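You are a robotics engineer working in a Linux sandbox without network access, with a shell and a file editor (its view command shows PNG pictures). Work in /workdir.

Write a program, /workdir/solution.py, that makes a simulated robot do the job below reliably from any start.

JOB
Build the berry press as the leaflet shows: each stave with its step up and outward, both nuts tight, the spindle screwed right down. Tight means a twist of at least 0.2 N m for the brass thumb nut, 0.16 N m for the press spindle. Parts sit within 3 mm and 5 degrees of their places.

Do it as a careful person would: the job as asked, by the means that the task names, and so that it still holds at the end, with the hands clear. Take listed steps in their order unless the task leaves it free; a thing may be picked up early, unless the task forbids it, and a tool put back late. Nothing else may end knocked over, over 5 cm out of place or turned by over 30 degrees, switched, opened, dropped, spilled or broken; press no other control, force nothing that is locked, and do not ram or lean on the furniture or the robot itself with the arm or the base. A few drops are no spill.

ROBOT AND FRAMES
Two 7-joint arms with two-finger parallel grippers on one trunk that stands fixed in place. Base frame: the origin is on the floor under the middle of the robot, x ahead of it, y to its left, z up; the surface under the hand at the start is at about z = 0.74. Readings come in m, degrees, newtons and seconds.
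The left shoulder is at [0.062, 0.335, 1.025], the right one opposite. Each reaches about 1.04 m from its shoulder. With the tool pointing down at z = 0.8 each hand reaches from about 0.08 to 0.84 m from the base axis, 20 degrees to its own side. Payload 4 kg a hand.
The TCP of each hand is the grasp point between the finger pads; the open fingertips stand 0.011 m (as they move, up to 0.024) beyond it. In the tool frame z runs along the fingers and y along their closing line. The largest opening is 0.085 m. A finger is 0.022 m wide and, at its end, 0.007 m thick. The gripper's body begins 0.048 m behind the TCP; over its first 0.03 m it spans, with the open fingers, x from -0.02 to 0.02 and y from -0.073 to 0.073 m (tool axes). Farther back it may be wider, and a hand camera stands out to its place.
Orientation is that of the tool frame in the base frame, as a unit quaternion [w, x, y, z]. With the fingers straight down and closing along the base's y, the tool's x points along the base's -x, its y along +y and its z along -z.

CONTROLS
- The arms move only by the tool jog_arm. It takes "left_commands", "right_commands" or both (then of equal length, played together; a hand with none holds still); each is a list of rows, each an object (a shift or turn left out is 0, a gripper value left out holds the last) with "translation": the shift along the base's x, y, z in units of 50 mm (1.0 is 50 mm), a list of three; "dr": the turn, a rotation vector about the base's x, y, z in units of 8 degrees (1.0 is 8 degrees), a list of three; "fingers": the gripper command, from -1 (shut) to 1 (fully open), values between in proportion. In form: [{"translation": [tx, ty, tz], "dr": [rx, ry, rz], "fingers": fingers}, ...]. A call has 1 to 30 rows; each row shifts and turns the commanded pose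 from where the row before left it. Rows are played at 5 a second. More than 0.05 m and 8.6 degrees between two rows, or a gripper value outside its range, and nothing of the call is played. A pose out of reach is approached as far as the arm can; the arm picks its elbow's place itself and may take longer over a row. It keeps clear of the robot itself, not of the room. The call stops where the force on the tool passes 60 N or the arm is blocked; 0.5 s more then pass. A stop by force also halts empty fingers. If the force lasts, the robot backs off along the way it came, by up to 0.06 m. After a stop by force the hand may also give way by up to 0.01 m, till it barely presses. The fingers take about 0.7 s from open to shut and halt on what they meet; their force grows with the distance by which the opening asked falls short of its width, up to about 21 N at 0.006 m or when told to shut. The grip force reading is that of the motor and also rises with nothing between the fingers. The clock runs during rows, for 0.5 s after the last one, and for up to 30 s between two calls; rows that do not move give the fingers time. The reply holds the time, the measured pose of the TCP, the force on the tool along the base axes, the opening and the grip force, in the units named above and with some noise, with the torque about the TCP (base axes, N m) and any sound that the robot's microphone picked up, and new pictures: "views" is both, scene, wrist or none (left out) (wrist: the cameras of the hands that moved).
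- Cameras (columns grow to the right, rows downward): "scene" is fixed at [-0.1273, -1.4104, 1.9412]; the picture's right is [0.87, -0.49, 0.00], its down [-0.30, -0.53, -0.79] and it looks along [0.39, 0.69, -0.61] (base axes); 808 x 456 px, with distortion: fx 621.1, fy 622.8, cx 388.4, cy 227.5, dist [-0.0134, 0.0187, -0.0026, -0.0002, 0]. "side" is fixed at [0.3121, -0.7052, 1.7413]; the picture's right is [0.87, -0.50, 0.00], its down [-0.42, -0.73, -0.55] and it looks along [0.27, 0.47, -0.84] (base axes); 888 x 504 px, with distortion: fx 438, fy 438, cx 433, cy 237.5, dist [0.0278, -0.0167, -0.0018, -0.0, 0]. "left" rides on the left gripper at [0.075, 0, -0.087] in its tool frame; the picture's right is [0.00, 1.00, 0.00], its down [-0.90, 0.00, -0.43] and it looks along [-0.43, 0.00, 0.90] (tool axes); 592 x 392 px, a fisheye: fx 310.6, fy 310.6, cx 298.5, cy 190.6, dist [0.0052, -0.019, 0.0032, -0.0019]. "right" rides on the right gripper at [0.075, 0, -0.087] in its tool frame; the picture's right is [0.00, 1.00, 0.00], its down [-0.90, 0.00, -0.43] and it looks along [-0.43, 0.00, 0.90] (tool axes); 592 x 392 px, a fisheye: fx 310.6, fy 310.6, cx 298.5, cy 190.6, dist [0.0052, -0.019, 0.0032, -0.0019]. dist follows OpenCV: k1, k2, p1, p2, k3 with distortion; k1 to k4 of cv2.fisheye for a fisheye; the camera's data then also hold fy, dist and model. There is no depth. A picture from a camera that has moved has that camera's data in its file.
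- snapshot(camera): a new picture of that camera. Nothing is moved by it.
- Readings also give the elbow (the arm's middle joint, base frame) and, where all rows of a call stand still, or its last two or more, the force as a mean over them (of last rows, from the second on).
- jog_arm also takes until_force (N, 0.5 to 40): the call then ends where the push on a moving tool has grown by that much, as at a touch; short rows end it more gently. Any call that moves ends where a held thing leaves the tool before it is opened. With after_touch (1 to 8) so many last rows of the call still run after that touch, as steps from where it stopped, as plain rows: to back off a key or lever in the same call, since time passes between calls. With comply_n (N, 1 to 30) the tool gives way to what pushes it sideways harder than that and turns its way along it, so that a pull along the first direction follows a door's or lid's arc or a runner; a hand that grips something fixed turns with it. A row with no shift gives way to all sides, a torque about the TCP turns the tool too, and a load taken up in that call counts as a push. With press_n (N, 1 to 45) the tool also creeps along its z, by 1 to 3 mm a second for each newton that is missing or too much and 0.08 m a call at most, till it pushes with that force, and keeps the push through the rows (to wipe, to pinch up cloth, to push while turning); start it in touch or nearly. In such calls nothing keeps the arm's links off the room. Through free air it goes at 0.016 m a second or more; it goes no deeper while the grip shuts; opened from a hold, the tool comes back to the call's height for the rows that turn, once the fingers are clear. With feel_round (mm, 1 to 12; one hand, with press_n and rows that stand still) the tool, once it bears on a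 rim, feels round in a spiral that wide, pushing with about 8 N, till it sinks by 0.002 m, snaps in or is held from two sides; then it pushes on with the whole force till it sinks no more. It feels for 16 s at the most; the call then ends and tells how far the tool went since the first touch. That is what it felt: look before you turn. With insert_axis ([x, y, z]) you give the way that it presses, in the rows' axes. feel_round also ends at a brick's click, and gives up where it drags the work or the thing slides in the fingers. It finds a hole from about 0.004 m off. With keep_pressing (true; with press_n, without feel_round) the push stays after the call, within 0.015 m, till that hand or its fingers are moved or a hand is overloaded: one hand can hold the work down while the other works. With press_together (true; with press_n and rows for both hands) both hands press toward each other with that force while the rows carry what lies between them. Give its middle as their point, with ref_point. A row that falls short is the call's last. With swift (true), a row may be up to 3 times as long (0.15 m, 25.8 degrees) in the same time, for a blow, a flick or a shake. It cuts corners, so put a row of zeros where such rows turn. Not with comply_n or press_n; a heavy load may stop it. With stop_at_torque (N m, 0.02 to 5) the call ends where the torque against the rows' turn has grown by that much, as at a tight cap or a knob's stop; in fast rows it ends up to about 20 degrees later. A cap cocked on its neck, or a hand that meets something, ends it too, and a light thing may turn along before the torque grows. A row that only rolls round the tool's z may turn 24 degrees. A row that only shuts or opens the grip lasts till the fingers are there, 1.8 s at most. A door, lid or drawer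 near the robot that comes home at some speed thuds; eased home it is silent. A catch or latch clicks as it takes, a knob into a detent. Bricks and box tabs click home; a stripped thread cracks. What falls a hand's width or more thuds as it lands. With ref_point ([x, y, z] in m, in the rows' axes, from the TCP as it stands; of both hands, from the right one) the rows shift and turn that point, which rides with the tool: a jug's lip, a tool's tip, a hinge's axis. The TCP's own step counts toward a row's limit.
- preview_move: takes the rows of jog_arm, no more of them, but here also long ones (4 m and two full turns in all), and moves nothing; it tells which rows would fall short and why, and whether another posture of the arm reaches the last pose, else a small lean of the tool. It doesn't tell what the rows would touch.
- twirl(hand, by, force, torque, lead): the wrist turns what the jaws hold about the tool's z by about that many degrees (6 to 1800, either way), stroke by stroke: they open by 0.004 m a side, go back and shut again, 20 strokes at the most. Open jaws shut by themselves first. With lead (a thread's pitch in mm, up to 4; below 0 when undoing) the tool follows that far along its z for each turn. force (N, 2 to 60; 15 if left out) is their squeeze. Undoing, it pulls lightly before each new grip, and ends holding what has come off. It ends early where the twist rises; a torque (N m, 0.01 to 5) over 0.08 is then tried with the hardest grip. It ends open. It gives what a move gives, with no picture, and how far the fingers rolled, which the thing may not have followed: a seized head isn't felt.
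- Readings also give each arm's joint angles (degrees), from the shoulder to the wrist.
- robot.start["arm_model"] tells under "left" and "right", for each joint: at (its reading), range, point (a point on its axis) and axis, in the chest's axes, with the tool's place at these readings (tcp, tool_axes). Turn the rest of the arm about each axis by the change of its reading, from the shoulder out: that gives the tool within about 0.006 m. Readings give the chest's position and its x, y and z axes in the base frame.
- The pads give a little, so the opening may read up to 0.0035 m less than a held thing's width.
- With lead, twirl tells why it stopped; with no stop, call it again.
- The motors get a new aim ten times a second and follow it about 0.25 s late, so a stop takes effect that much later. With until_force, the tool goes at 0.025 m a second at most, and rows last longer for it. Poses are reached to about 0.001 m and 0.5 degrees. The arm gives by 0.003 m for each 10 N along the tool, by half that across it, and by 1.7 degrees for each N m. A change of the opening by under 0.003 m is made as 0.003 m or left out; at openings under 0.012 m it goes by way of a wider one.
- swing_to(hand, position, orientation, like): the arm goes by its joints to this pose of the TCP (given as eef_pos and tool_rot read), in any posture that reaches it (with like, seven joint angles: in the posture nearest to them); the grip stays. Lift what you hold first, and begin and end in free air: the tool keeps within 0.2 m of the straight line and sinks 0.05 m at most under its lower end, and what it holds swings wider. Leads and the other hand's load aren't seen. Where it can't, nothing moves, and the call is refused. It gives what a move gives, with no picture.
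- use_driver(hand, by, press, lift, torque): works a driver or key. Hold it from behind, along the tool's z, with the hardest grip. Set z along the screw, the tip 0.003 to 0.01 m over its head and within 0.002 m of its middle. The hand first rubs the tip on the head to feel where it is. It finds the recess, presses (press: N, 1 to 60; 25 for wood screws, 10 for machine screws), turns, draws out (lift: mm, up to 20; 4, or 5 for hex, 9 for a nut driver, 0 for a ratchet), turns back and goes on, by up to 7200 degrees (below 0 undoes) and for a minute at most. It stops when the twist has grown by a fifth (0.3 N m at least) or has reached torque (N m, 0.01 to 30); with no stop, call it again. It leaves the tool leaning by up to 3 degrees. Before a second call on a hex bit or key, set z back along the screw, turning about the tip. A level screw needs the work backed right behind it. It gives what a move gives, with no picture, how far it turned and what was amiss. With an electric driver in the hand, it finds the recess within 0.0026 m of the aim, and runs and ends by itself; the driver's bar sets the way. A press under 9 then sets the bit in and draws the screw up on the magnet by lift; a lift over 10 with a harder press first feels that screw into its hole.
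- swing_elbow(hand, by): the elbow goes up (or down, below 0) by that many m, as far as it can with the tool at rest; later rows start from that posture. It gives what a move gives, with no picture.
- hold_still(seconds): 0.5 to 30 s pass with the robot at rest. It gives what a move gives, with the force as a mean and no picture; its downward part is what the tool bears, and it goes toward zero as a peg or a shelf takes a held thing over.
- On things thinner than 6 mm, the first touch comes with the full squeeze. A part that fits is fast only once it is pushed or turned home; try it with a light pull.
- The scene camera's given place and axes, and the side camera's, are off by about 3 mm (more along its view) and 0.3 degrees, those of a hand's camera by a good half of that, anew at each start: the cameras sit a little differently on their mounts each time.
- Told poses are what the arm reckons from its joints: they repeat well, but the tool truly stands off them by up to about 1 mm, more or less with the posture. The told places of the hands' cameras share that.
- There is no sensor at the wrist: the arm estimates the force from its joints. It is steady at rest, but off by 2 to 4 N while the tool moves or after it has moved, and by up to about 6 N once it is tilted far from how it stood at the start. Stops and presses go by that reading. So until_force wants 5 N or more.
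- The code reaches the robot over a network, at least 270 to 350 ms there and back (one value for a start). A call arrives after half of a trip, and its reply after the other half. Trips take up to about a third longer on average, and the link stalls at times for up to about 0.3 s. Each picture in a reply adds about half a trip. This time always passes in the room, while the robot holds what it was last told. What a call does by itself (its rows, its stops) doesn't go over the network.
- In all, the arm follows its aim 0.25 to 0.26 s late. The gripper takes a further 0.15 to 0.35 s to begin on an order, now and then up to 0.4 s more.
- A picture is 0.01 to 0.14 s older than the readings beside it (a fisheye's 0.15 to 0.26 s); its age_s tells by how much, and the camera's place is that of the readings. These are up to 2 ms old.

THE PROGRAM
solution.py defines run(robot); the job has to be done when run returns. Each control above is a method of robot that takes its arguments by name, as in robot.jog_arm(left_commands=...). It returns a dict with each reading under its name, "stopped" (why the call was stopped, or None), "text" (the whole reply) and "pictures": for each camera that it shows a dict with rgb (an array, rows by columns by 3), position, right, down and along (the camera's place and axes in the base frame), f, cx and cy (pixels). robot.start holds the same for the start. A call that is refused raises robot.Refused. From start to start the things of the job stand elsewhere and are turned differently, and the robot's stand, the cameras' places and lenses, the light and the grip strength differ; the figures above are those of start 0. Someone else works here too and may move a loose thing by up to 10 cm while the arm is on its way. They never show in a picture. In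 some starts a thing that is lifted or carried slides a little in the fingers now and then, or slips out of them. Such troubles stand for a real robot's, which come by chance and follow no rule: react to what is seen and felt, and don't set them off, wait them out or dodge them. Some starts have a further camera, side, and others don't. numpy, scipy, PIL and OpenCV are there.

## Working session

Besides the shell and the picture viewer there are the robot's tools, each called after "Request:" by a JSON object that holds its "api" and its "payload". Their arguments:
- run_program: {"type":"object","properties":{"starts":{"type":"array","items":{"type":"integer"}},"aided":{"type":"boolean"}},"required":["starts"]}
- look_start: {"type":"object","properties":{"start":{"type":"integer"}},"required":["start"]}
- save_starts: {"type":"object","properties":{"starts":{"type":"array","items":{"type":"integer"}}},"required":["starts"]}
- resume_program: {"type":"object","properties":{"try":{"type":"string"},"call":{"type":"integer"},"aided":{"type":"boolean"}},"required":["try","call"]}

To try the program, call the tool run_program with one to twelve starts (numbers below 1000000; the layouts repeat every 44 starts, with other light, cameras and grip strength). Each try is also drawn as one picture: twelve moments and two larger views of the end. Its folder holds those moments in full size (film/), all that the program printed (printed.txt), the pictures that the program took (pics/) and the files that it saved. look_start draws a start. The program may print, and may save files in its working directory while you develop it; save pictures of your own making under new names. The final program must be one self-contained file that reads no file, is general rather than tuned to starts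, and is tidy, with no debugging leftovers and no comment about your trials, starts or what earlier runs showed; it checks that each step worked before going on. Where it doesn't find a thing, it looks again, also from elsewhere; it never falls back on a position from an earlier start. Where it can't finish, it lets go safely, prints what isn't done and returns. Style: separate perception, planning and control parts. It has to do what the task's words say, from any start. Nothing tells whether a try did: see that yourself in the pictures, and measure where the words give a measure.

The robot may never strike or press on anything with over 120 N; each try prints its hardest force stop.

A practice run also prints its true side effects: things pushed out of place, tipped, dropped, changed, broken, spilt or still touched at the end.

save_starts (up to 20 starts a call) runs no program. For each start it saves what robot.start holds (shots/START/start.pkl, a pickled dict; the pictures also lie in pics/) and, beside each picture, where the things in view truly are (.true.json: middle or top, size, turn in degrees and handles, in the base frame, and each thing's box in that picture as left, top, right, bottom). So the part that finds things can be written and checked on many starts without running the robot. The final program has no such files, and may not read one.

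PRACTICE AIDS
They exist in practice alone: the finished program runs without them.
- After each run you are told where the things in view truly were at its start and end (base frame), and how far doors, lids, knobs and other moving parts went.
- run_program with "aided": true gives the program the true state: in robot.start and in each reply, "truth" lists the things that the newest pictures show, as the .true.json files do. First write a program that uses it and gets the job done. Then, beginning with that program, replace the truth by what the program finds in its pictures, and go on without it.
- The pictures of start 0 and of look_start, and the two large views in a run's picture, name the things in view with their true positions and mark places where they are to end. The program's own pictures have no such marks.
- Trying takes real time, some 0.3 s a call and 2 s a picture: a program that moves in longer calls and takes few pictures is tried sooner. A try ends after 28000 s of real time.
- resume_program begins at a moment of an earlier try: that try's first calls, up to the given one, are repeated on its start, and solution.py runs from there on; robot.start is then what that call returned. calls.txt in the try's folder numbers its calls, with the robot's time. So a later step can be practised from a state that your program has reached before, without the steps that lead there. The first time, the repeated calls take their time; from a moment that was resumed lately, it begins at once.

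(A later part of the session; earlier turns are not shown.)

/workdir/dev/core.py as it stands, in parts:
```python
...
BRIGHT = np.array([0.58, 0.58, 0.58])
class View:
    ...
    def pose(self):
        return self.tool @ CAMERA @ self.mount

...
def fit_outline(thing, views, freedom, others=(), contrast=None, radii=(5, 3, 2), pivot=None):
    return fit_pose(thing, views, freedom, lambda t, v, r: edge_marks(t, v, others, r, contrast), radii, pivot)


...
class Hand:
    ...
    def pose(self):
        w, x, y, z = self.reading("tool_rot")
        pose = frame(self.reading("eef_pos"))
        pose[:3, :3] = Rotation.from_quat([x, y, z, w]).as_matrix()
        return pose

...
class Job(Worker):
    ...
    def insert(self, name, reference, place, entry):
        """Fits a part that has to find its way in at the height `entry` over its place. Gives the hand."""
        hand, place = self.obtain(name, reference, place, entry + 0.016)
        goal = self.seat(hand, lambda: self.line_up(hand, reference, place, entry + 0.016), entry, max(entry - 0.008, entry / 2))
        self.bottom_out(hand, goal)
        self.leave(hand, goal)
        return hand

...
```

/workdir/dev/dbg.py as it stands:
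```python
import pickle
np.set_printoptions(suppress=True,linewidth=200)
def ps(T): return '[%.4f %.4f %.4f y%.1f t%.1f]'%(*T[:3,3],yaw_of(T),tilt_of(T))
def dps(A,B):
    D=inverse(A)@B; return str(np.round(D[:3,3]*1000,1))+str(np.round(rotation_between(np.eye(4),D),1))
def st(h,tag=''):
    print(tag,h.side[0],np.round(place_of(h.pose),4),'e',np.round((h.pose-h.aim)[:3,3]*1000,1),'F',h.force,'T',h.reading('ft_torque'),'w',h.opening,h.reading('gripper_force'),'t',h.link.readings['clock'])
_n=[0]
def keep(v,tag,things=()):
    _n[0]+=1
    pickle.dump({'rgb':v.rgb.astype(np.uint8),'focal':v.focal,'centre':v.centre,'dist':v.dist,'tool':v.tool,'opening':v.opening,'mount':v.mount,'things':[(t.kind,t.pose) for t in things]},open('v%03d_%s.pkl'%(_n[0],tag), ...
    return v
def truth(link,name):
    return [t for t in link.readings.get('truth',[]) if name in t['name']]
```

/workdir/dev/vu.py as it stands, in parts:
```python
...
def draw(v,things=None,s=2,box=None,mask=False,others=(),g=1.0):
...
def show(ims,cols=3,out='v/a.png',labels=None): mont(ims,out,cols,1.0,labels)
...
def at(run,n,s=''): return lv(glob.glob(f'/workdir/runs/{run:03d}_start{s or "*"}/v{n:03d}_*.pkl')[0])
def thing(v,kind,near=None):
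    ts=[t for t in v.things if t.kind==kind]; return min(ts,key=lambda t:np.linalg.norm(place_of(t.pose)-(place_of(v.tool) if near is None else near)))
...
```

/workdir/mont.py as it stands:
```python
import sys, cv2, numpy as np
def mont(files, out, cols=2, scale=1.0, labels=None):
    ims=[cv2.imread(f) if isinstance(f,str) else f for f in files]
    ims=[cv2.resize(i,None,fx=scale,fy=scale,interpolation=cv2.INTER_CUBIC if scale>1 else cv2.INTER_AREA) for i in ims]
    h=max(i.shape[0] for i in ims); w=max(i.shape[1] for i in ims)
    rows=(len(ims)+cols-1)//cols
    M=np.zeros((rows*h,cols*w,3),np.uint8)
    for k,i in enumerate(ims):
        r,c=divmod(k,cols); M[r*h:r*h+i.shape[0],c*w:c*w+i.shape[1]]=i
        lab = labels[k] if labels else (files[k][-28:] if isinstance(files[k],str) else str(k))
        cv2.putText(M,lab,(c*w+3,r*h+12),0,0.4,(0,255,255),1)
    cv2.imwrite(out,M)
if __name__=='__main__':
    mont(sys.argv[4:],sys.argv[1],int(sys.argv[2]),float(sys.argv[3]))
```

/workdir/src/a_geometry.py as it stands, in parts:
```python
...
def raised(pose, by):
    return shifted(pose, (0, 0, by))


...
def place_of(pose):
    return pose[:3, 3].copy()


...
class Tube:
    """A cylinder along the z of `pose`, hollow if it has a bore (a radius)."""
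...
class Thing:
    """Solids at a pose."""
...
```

View /workdir/v/a.png

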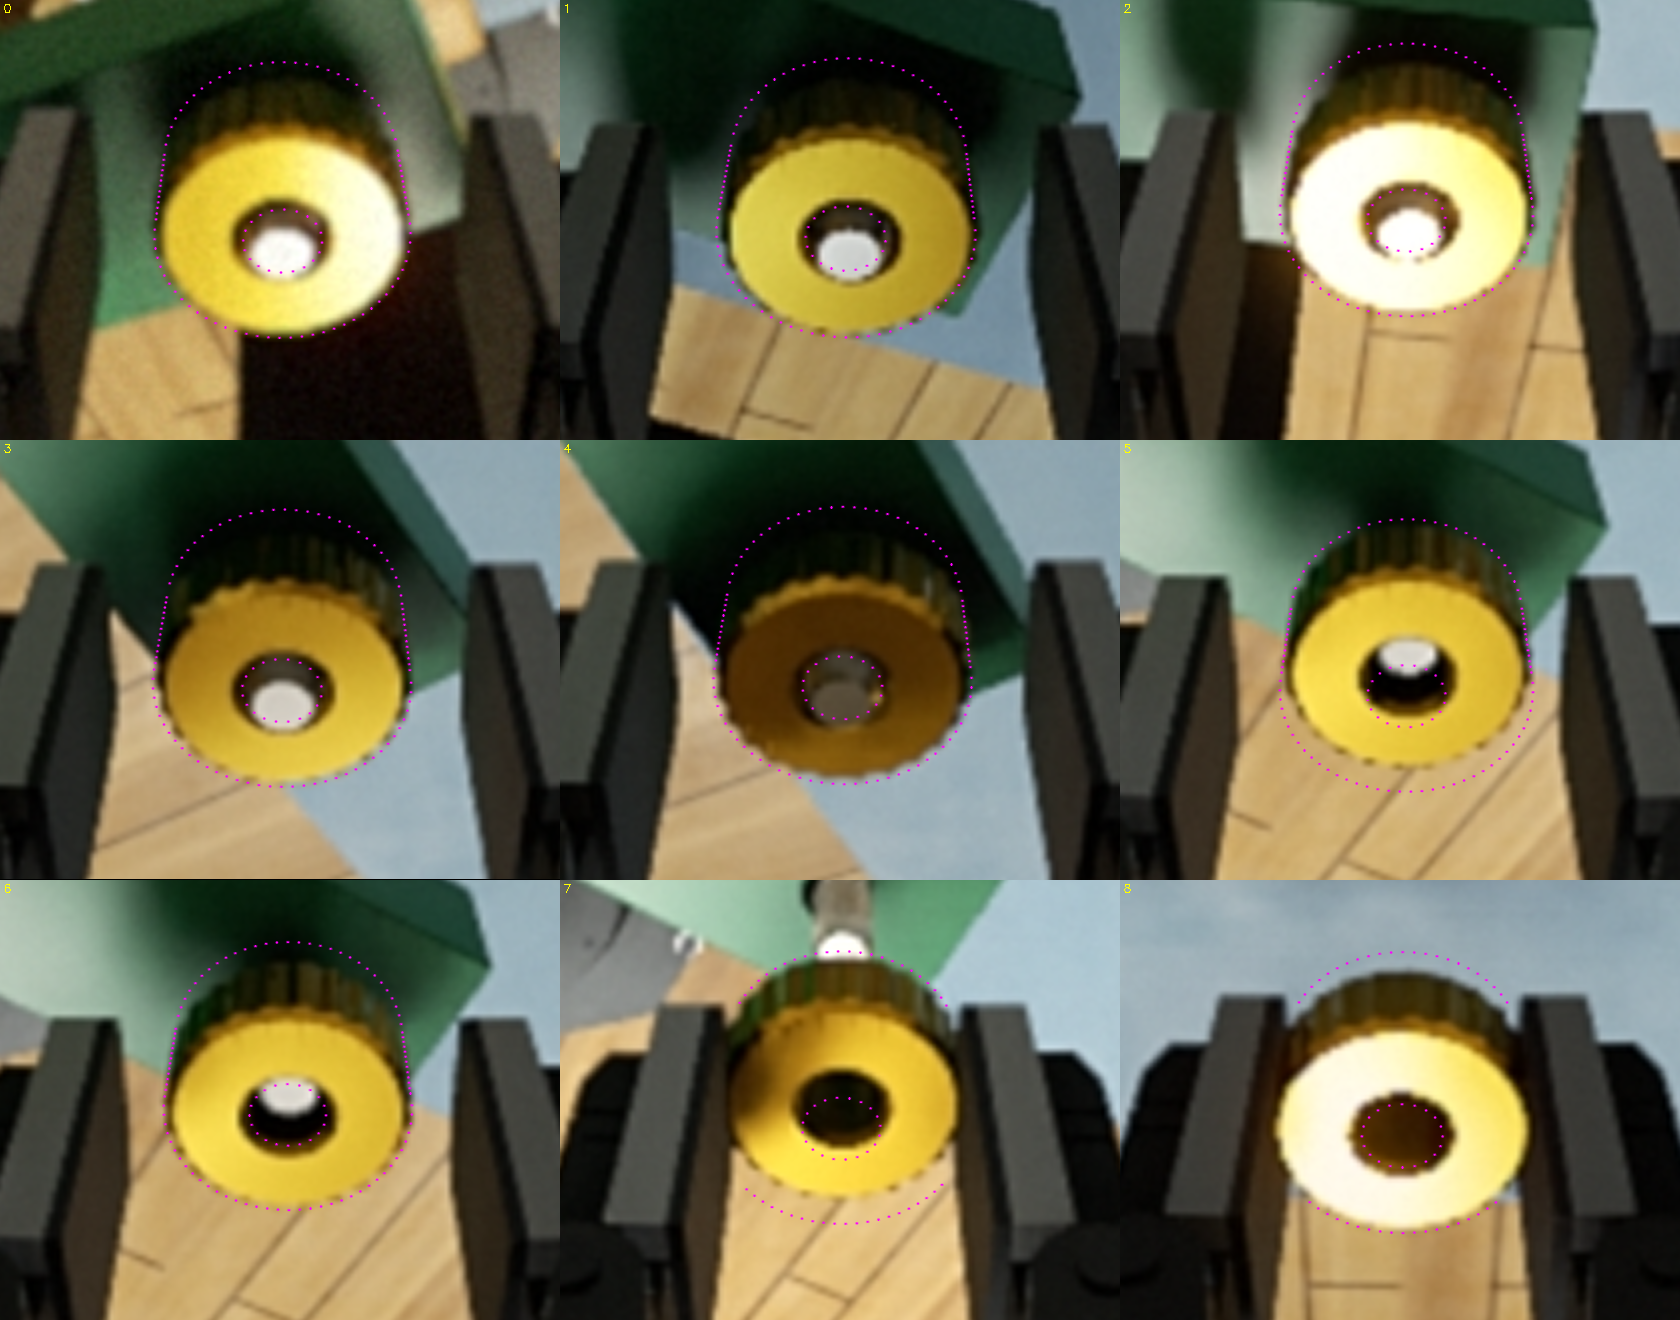

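```bash
cd /workdir/dev; sed -n '/^class Tube/,/^class Thing/p' ../src/a_geometry.py; cat > /tmp/a.py <<'E'
import sys; sys.path.insert(0,'/workdir/dev')
from vu import *
ims=[]
cases=[(45,0,766),(45,0,841),(49,1,655),(49,1,706),(49,3,861),(45,0,832),(45,0,910),(49,1,697),(49,3,894),(49,3,899),(49,3,983),(45,0,782),(45,0,857),(49,1,671),(49,3,816),(49,3,877),(49,3,820),(49,3,870),(45,0,773),(45,0,848),(49,1,717)]
for r,s,c in cases:
    v=at(r,c,s); t=thing(v,'nut'); out=[]
    for R,b in ((0.0124,0.005),(0.0127,0.005)):
        ring_=[Tube(R,(0.0142,0.0143),'brass',bore=b)]
        f=max((fit_outline(Thing('nut',raised(t.pose,z),ring_),[v],(0.002,0.002,0.005,0,0,0),(),BRIGHT,(8,5,3,2)) for z in (0,-.004,.004)),key=lambda f:f.support)
        out.append('%s z%.4f %.2f/%d'%(np.round(1000*(f.pose-t.pose)[:2,3],1),f.pose[2,3],f.support,f.count))
    print(r,s,c,'%.4f'%t.pose[2,3],*out)
    if c in (766,706,832,894,983,816,820,870,717): ims.append(draw(v,[Thing('nut',f.pose,ring_)],s=4,box=(place_of(t.pose)+(0,0,.01),70,55)))
show(ims,3)
E
python3 /tmp/a.py
```

```text
class Tube:
    """A cylinder along the z of `pose`, hollow if it has a bore (a radius)."""

    def __init__(self, radius, zs, paint=None, bore=0.0, pose=np.eye(4)):
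        self.radius, self.bore, self.paint = radius, bore, paint
        self.half = np.array([radius, radius, abs(zs[1] - zs[0]) / 2])
        self.pose = pose @ frame((0, 0, (zs[0] + zs[1]) / 2))

    def distance(self, points):
        r = np.hypot(points[..., 0], points[..., 1])
        across = np.maximum(r - self.radius, self.bore - r) if self.bore else r - self.radius
        over = np.abs(points[..., 2]) - self.half[2]
        return np.hypot(np.maximum(across, 0), np.maximum(over, 0)) + np.minimum(np.maximum(across, over), 0)

    def entry(self, origin, directions):
        near, far = _slab(origin[2], directions[:, 2], self.half[2])
        a, b = _barrel(origin, directions, self.radius)
        near, far = np.maximum(near, a), np.minimum(far, b)
        if self.bore:
            a, b = _barrel(origin, directions, self.bore)
            near = np.where((a < near) & (near < b), b, near)
        return np.where((near < far) & (far > 0), near, np.inf)

    @functools.lru_cache(maxsize=2000)
    def surface(self, spacing):
        radii = steps(self.bore, self.radius, spacing)
        heights = steps(-self.half[2], self.half[2], spacing)
        circles = {(r, z) for r in radii for z in (heights[0], heights[-1])} | {(self.radius, z) for z in heights}
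        return np.vstack([ring(r, z, max(1 if r == 0 else 6, int(2 * np.pi * r / spacing)))
                          for r, z in sorted(circles)])

    def outline(self, eye, spacing):
        rows = []
        level = math.hypot(eye[0], eye[1])
        for z in (-self.half[2], self.half[2]):
            cap_seen = eye[2] * np.sign(z) > self.half[2]
            for radius, sense in ((self.radius, 1), (self.bore, -1)):
                if radius == 0 or (sense < 0 and not cap_seen):
                    continue
                for out in ring(1.0, 0.0, max(16, int(2 * np.pi * radius / spacing))):
                    wall_seen = sense * (out @ eye - radius) > 0
                    point, tangent = radius * out + z * UP, np.array([-out[1], out[0], 0.0])
                    if cap_seen and (not wall_seen or (sense < 0 and self.bore < 0.01)):
                        rows.append((point, tangent, -sense * out))
                    elif wall_seen and not cap_seen:
                        rows.append((point, tangent, -np.sign(z) * UP))
        if level > self.radius:
            spread = math.degrees(math.acos(self.radius / level))
            for out in (heading(bearing(eye) + spread), heading(bearing(eye) - spread)):
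                rows += [(self.radius * out + z * UP, UP, -out)
                         for z in 0.85 * steps(-self.half[2], self.half[2], spacing)]
        return np.array(rows).reshape(-1, 3, 3)


class Thing:
45 0 766 0.7400 [-2.7  0.6] z0.7391 1.00/88 [-4.3  0.6] z0.7360 1.00/88
45 0 841 0.7400 [-2.6  1.5] z0.7387 1.00/88 [-4.1  1.5] z0.7358 1.00/87
49 1 655 0.7400 [-2.3 -2.2] z0.7377 0.97/88 [-3.5 -2.9] z0.7349 0.96/89
49 1 706 0.7400 [-2.6 -2.9] z0.7381 0.98/88 [-3.5 -3.4] z0.7358 0.94/89
49 3 861 0.7400 [-1.8 -0.2] z0.7395 1.00/89 [-3.3 -0.2] z0.7366 1.00/89
45 0 832 0.9159 [-0.9  0.4] z0.9135 0.95/94 [-2.5  0.9] z0.9114 0.91/96
45 0 910 0.9157 [-1.1 -1.1] z0.9128 0.93/94 [-2.6 -1.9] z0.9105 0.90/96
49 1 697 0.9169 [-2.3 -1.6] z0.9122 0.89/94 [-3.9 -2.2] z0.9098 0.81/96
49 3 894 0.9212 [-2.  -0.9] z0.9141 0.95/94 [-3.7 -1. ] z0.9118 0.91/96
49 3 899 0.9166 [-1.7 -3. ] z0.9129 0.81/94 [-2.7 -4.5] z0.9105 0.77/96
49 3 983 0.9174 [-1. -2.] z0.9128 0.46/94 [-1.1 -1.8] z0.9136 0.41/96
45 0 782 0.9209 [-1.9 -0.9] z0.9192 0.85/94 [-3.3 -1.8] z0.9170 0.80/96
45 0 857 0.9213 [-0.8 -2.4] z0.9197 0.76/94 [-1.6 -3.7] z0.9175 0.74/96
49 1 671 0.9260 [-2.5 -2. ] z0.9191 0.77/94 [-4.  -2.8] z0.9168 0.70/96
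49 3 816 0.9260 [-2.3 -2. ] z0.9202 0.90/94 [-3.8 -2.9] z0.9177 0.81/96
49 3 877 0.9260 [-2.3 -2. ] z0.9203 0.91/94 [-3.9 -2.9] z0.9178 0.83/96
49 3 820 0.9578 [-2.2 -1.3] z0.9509 0.86/69 [-2.9 -1.3] z0.9498 0.61/70
49 3 870 0.7699 [-0.9  0. ] z0.7701 1.00/66 [-2.6  0. ] z0.7679 0.98/66
45 0 773 0.9560 [-0.9 -0.8] z0.9555 0.74/66 [-1.6 -1.4] z0.9545 0.67/67
45 0 848 0.9580 [1.2 2.3] z0.9618 0.63/63 [0.8 1.7] z0.9609 0.70/63
49 1 717 0.9564 [1. 1.] z0.9583 0.54/67 [0.7 0.9] z0.9580 0.63/68
```

View /workdir/v/a.png

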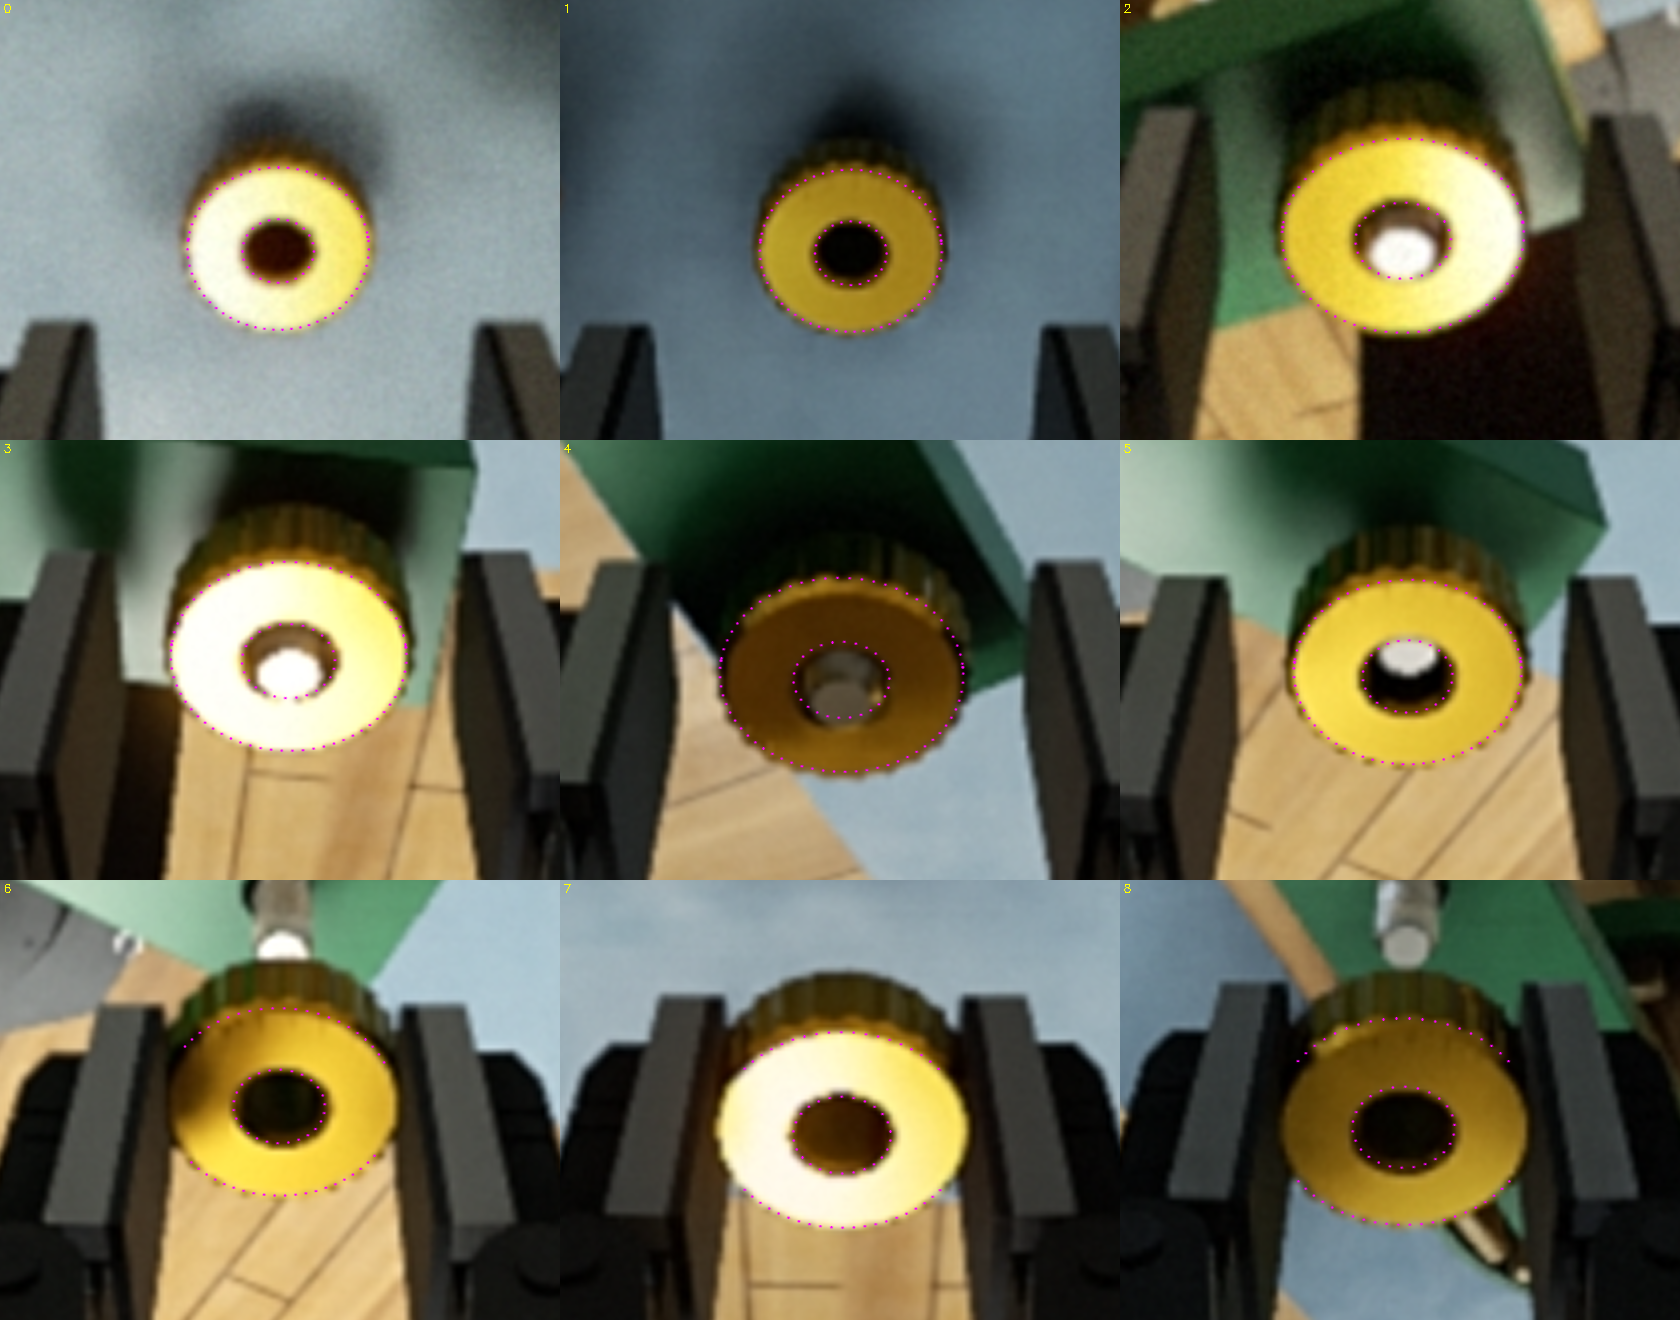

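```bash
cd /workdir && wc -l src/* && cat mk.sh build.py
```

```text
   271 src/a_geometry.py
   106 src/b_shapes.py
   288 src/c_vision.py
   289 src/d_scene.py
   417 src/e_planning.py
   182 src/f_control.py
   254 src/g_skills.py
   314 src/h_job.py
  2121 total
#!/bin/bash
# usage: mk.sh [RUN:START step] [LAST]
cd /workdir; : > /tmp/opt.py
if [ -n "$1" ] && [ "$1" != "-" ]; then d=$(printf %03d ${1%:*})_start${1#*:}; echo "RESUME=('$d','$2')" >> /tmp/opt.py; echo $d $(grep -h "saved $2 " runs/$d/log.txt | tail -1); fi
[ -n "$3" ] && echo "LAST=$3" >> /tmp/opt.py
python3 build.py dev/dbg.py dev/h/common.py dev/h/full.py /tmp/opt.py $EXTRA; python3 -m pyflakes dev/core.py 2>/dev/null
import sys, glob
parts=sorted(glob.glob('/workdir/src/[a-z]_*.py'))
text=''.join(open(p).read() for p in parts)
open('/workdir/dev/core.py','w').write(text)
for extra in sys.argv[1:]: text+='\n\n'+open(extra).read()
open('/workdir/solution.py','w').write(text)
```

```bash
cd /workdir && cat src/h_job.py
```

```text
# =====================================================================================
# The job
# =====================================================================================

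ATTEMPTS = 5
REAR_SLOTS, FRONT_SLOTS = (3, 4, 5, 6, 7), (8, 9, 0, 1, 2)
ON_BASE = frame((0, 0, BASE_TOP))
NUT_SEAT = BASE_TOP + POST_HEIGHT + BEAM_HEIGHT
SPINDLE_SEAT = BASE_TOP + PAN_PLATE + STAMP_HEIGHT
NUT_TORQUE, SPINDLE_TORQUE = 0.33, 0.22


class Job(Worker):
    """The leaflet's steps. Each can be taken again after a mishap."""

    def steps(self):
        return [("finding the parts", self.find_parts),
                ("placing the base", self.place_base),
                ("the pan", self.fit_pan),
                ("checking the cameras", self.check_cameras),
                *((f"the stave in slot {slot + 1}", functools.partial(self.fit_stave, slot)) for slot in REAR_SLOTS + FRONT_SLOTS),
                ("the hoop", self.fit_hoop),
                ("the stamp", self.fit_stamp),
                *((f"post {k + 1}", functools.partial(self.fit_post, rod)) for k, rod in enumerate(RODS)),
                ("the beam", self.fit_beam),
                *((f"{verb} nut {k + 1}", functools.partial(step, rod)) for k, rod in enumerate(RODS)
                  for verb, step in (("starting", self.start_nut), ("tightening", self.tighten_nut))),
                ("starting the spindle", self.start_spindle),
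                ("screwing the spindle down", self.screw_spindle)]

    def persist(self, step):
        """Takes a step; after a mishap it sorts things out and tries again."""
        for attempt in range(ATTEMPTS):
            try:
                if attempt:
                    self.clear_hands()
                    self.survey()
                return step()
            except Trouble as trouble:
                print(f"Trouble: {trouble}.")
        raise Trouble(f"it failed {ATTEMPTS} times")

    # ---- What the steps share

    def nearest(self, names):
        """Of these parts, the loose one that is nearest to a shoulder."""
        loose = [name for name in names if name in self.scene.things and name not in self.scene.fitted]
        if not loose:
            raise Trouble(f"no loose {kind_of(names[0])} has been found")
        return min(loose, key=lambda name: min(gap(self.scene[name].pose, frame(place)) for place in SHOULDER.values()))

    def obtain(self, name, reference, place, rise, turn=0.0):
        """Gets a part into the hand that can bring it to `place`, which is given in the frame of
        the thing `reference`. Gives that hand, and the place turned so that it suits the grip."""
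        places = turns_of(place, kind_of(name))
        for _ in range(3):
            points = self.scene.obstacles(name)
            goals = [self.scene[reference].pose @ place for place in places]

            def placing(side, grip):
                return choose_goal(side, grip, goals, rise, points, turn=turn)

            side, grip = choose_grip(self.scene[name], fitting_grips(kind_of(name)), points, lambda s, g: placing(s, g)[1])
            if side is not None:
                hand, index = self.use(side), placing(side, grip)[0]
                if kind_of(name) != "stave":
                    self.measure(reference, self.look_round(hand, self.sighting_point(reference, goals[index])))
                self.take(hand, name, grip)
                return hand, places[index]
            self.set_aside(name)
        raise Trouble(f"no hand can bring the {name} to its place")

    def sighting_point(self, reference, goal):
        height = {"base": ROD_TOP - 0.05, "pan": PAN_PLATE, "beam": BEAM_HEIGHT}[reference]
        return np.array([*goal[:2, 3], self.scene[reference].pose[2, 3] + height])

    def line_up(self, hand, reference, place, height):
        """Looks from this height over a place at the load and at what it goes on. Gives the load's goal."""
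        goal = self.scene[reference].pose @ place
        self.travel(hand, raised(hand.pose_for(goal), height))
        view = hand.look()
        self.measure_load(hand, [view])
        fit = locate(self.scene[reference], [view], [*self.scene.others(reference), hand.carried])
        if fit.count >= 30 and (fit.support < 0.25 or gap(fit.pose, self.scene[reference].pose) > 0.004):
            raise Trouble(f"the {reference} is not seen where it was")
        return goal

    def insert(self, name, reference, place, entry):
        """Fits a part that has to find its way in at the height `entry` over its place. Gives the hand."""
        hand, place = self.obtain(name, reference, place, entry + 0.016)
        goal = self.seat(hand, lambda: self.line_up(hand, reference, place, entry + 0.016), entry, max(entry - 0.008, entry / 2))
        self.bottom_out(hand, goal)
        self.leave(hand, goal)
        return hand

    def leave(self, hand, goal):
        """Lets go of a part in its place and checks that it stays there."""
        name = hand.load_name
        self.let_go(hand, goal, HOVER)
        if presence(self.scene[name], [hand.look()], self.scene.others(name)) < 0.25:
            raise Trouble(f"the {name} did not stay in its place")
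        self.scene.fitted.add(name)

    # ---- The steps

    def find_parts(self):
        if not self.surveys:
            for hand in self.hands.values():
                self.swing_clear(hand)
            self.survey()
        missing = [name for name in ("base", *LOOSE) if name not in self.scene.things and name != "block"]
        if missing and self.surveys < 3:
            raise Trouble(f"not seen: {', '.join(missing)}")
        self.calibrate(self.use("left" if self.scene["pan"].pose[1, 3] > 0 else "right"))

    def place_base(self):
        """Brings the base to where both hands can reach all of the press."""
        base = self.scene["base"]
        self.measure("base", self.look_round(self.use("left"), apply(base.pose, (0, 0, 0.1)), 0.3))
        site, names = choose_site(self.scene)
        if site is not base.pose:
            kept_clear = np.vstack([base.at(blend(base.pose, site, share)).surface() for share in (0.5, 1)])
            for name in names:
                self.set_aside(name, kept_clear)
            self.carry_base(site)

    def fit_pan(self):
        """The pins leave the pan some play; it is set down again if it is far off their middle."""
        for allowed in (0.0012, 0.0016, 0.003):
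            self.scene.fitted.discard("pan")
            hand = self.insert("pan", "base", ON_BASE, PIN_HEIGHT)
            views = self.look_round(hand, apply(self.scene["pan"].pose, (0, 0, PAN_PLATE)), 0.3)
            self.measure("base", views)
            self.measure("pan", views)
            miss = inverse(self.scene["base"].pose @ ON_BASE) @ self.scene["pan"].pose
            if max(gap(miss, np.eye(4)), SLOT_RADIUS * abs(math.radians(yaw_of(miss)))) < allowed:
                return
        raise Trouble("the pan is off the middle of the base")

    def check_cameras(self):
        for side in SHOULDER:
            self.calibrate(self.use(side))

    def fit_stave(self, slot):
        hand, place = self.obtain(self.nearest(STAVES), "pan", PAN_SLOTS[slot], 0.1)
        pan = self.scene["pan"]

        def line_up():
            goal = pan.pose @ place
            lookout = raised(hand.pose_for(goal), STAVE_LENGTH + 0.012)
            self.travel(hand, shifted(lookout, (place_of(pan.pose) - place_of(goal) + 0.02 * lookout[:3, 0]) * (1, 1, 0)))
            view = hand.look()
            self.measure_load(hand, [view])
            self.measure("pan", [view])
            goal = pan.pose @ place
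            hand.move(raised(hand.pose_for(goal), STAVE_LENGTH + 0.008), raised(hand.pose_for(goal), 0.03), pace=STEADY)
            return goal

        goal = self.seat(hand, line_up, PAN_PLATE - SLOT_FLOOR, 0.012)
        self.bottom_out(hand, goal)
        self.leave(hand, goal)

    def fit_hoop(self):
        """The inner finger stops on the staves' tops; from there the hoop slides down onto their steps."""
        lift = 0.014
        hand, place = self.obtain("hoop", "pan", frame((0, 0, SLOT_FLOOR + STAVE_STEP + lift)), 0.03)
        goal = self.seat(hand, lambda: self.line_up(hand, "pan", place, 0.03), STAVE_LENGTH - STAVE_STEP - lift, 0.002)
        self.leave(hand, raised(goal, -lift))

    def fit_stamp(self):
        self.insert("stamp", "pan", frame((0, 0, PAN_PLATE)), SLOT_FLOOR + STAVE_LENGTH - PAN_PLATE)

    def fit_post(self, rod):
        self.insert(self.nearest(POSTS), "base", ON_BASE @ rod, ROD_TOP - BASE_TOP)

    def fit_beam(self):
        self.insert("beam", "base", ON_BASE @ frame((0, 0, POST_HEIGHT), 90), ROD_TOP - BASE_TOP - POST_HEIGHT)

    def measure_on_thread(self, hand, name):
        """Corrects the height and turn of a nut or the spindle. Gives its height over the table."""
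        thing = self.scene[name]
        fit = locate_on_axis(thing, [hand.look()], [])
        if not fit.good(0.3):
            raise Trouble(f"the {name} is not seen on its thread")
        thing.pose = frame((*thing.pose[:2, 3], fit.pose[2, 3]), yaw_of(fit.pose))
        return thing.pose[2, 3] - TABLE_Z

    def start_nut(self, rod):
        """Sets a nut on a rod's end; let go, it sinks to where its thread begins."""
        name = self.nearest(NUTS)
        hand, place = self.obtain(name, "base", rod @ frame((0, 0, ROD_TOP)), 0.03)
        for offset in SEARCH[1:]:
            goal = self.line_up(hand, "base", place, 0.025)
            hover = raised(hand.pose_for(shifted(goal, 0.001 * offset)), 0.004)
            hand.move(raised(hover, 0.003), hover, pace=0.01)
            hand.settle(hover, place_of(hand.load.pose))
            if not hand.touch(-0.018 * UP, 5):
                raise Trouble(f"the {name} has missed its rod")
            grip, sunk = hand.grip, goal[2, 3] - hand.carried.pose[2, 3]
            self.let_go(hand, raised(goal, -max(sunk, 0.006)), 0)
            if self.measure_on_thread(hand, name) < ROD_TOP - 0.005:
                self.scene.fitted.add(name)
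                return
            self.close_on(hand, name, grip)
            hand.move(raised(hand.aim, 0.015), pace=SLOW)
        raise Trouble(f"the {name} does not go onto its rod")

    def tighten_nut(self, rod):
        axis = self.scene["base"].pose @ rod
        name = min((nut for nut in NUTS if nut in self.scene.fitted), key=lambda nut: gap(self.scene[nut].pose, axis))
        nut = self.scene[name]
        hand = self.use(min(SHOULDER, key=lambda side: gap(self.hands[side].aim, axis) + 0.1 * gap(frame(SHOULDER[side]), axis)))
        grip = Grip((0, 0, 0.003), 0, azimuth(hand.side, place_of(axis)), 0, 0.026, 0.012)
        hand.set_opening(grip.opening)
        self.travel(hand, raised(frame(place_of(nut.pose)) @ grip.pose, 0.03))
        for _ in range(16):
            height = self.measure_on_thread(hand, name)
            pose = frame(place_of(nut.pose)) @ grip.pose
            hand.move(pose, pace=0.01)
            hand.settle(pose)
            tight = hand.twirl(360 * max(1.0, min(2.5, (height - NUT_SEAT) / NUT_PITCH)), NUT_PITCH, NUT_TORQUE)
            if tight and self.measure_on_thread(hand, name) < NUT_SEAT + 0.002:
                hand.move(raised(hand.aim, HOVER), pace=STEADY)
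                return
        raise Trouble(f"the {name} does not get tight")

    def start_spindle(self):
        """Sets the spindle into the bush and turns it till a light pull shows that the thread has caught."""
        turn = -24
        hand, place = self.obtain("spindle", "beam", frame((0, 0, BEAM_HEIGHT)), 0.03, turn)
        goal = self.line_up(hand, "beam", place, 0.03)
        helper = self.partner(hand)
        helper.set_opening(MAX_OPENING)
        side_view = choose_side_view(helper.side, place_of(goal) + 0.02 * UP, yaw_of(goal), helper.body,
                                     self.surroundings(helper), [gripper(hand.pose_for(goal), hand.opening)])
        if side_view is not None:
            self.travel(helper, side_view)

        def looks():
            return [hand.look(), *([helper.look()] if side_view is not None else [])]

        for offset in SEARCH[:10]:
            hand.move(raised(hand.pose_for(goal), 0.008), pace=0.01)
            self.measure_load(hand, looks())
            hover = raised(hand.pose_for(shifted(goal, 0.0013 * offset)), 0.003)
            hand.move(hover, pace=SLOW)
            hand.settle(hover, place_of(hand.load.pose), 0.0003)
            hand.touch(-0.012 * UP)
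            axis = frame(place_of(hand.carried.pose))
            hand.follow([axis @ frame(yaw=turn * share) @ inverse(axis) @ hand.aim for share in (0.25, 0.5, 0.75, 1)])
            low = hand.pose
            hand.go(raised(hand.aim, 0.007), pace=CREEP)
            hand.rest()
            if hand.pose[2, 3] - low[2, 3] > 0.003:
                self.measure_load(hand, looks())
            if hand.carried.pose[2, 3] < goal[2, 3] + 0.001:
                hand.go(raised(hand.aim, -0.007), pace=SLOW, until_force=15)
                self.let_go(hand, frame(place_of(goal) - 0.0015 * UP, yaw_of(hand.carried.pose)), HOVER)
                self.scene.fitted.add("spindle")
                return
        raise Trouble("the spindle's thread does not catch")

    def screw_spindle(self):
        """Turns the spindle by the ends of its bar, half a turn at a time and gently for the last of the way."""
        spindle = self.scene["spindle"]
        hand = self.use(min(SHOULDER, key=lambda side: gap(frame(SHOULDER[side]), spindle.pose)))
        grip = Grip((0, 0, BAR_Z), 0.009, 0, 0, BAR_LENGTH, 0.015)
        middle = azimuth(hand.side, place_of(spindle.pose))

        def wound_back():
            return frame(place_of(spindle.pose), middle + 20 + wrap(yaw_of(spindle.pose) - middle - 20, 180)) @ grip.pose

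        hand.set_opening(grip.opening)
        self.travel(hand, raised(wound_back(), 0.035))
        for _ in range(30):
            way = self.measure_on_thread(hand, "spindle") - SPINDLE_SEAT
            hand.move(wound_back(), pace=0.01)
            hand.settle(wound_back(), tolerance=0.0006)
            hand.set_opening(0)
            if not hand.spans(BAR_LENGTH):
                hand.set_opening(grip.opening)
                raise Trouble("the fingers did not get hold of the spindle's bar")
            start, stroke = hand.pose, wrap(yaw_of(hand.aim) - middle) + 90
            brisk = np.clip(360 * (way - 0.002) / SPINDLE_PITCH, 0, stroke)
            stopped = (hand.roll(brisk, 20, SPINDLE_PITCH, stop_at_torque=0.45)
                       or hand.roll(stroke - brisk, 2, SPINDLE_PITCH, stop_at_torque=SPINDLE_TORQUE))
            twist = 0.0
            if stopped:
                hand.roll(4, 1)
                twist = hand.twist()
            rolled = (yaw_of(start) - yaw_of(hand.pose) + 20) % 360 - 20
            spindle.pose = spindle.pose @ frame((0, 0, -SPINDLE_PITCH * rolled / 360), -rolled)
            hand.set_opening(grip.opening)
            if stopped and twist - hand.twist() > 0.25 and self.measure_on_thread(hand, "spindle") < SPINDLE_SEAT + 0.002:
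                hand.move(raised(hand.aim, 0.04), pace=STEADY)
                return
        raise Trouble("the spindle does not get tight")


def run(robot):
    job = Job(robot)
    steps_left = job.steps()
    try:
        while steps_left:
            job.persist(steps_left[0][1])
            steps_left.pop(0)
        print("The press is built.")
    except Trouble as trouble:
        print(f"Giving up, as {trouble}. Not done: {', '.join(title for title, _ in steps_left)}.")
    for _ in range(3):
        with contextlib.suppress(Trouble):
            return job.clear_hands()
```

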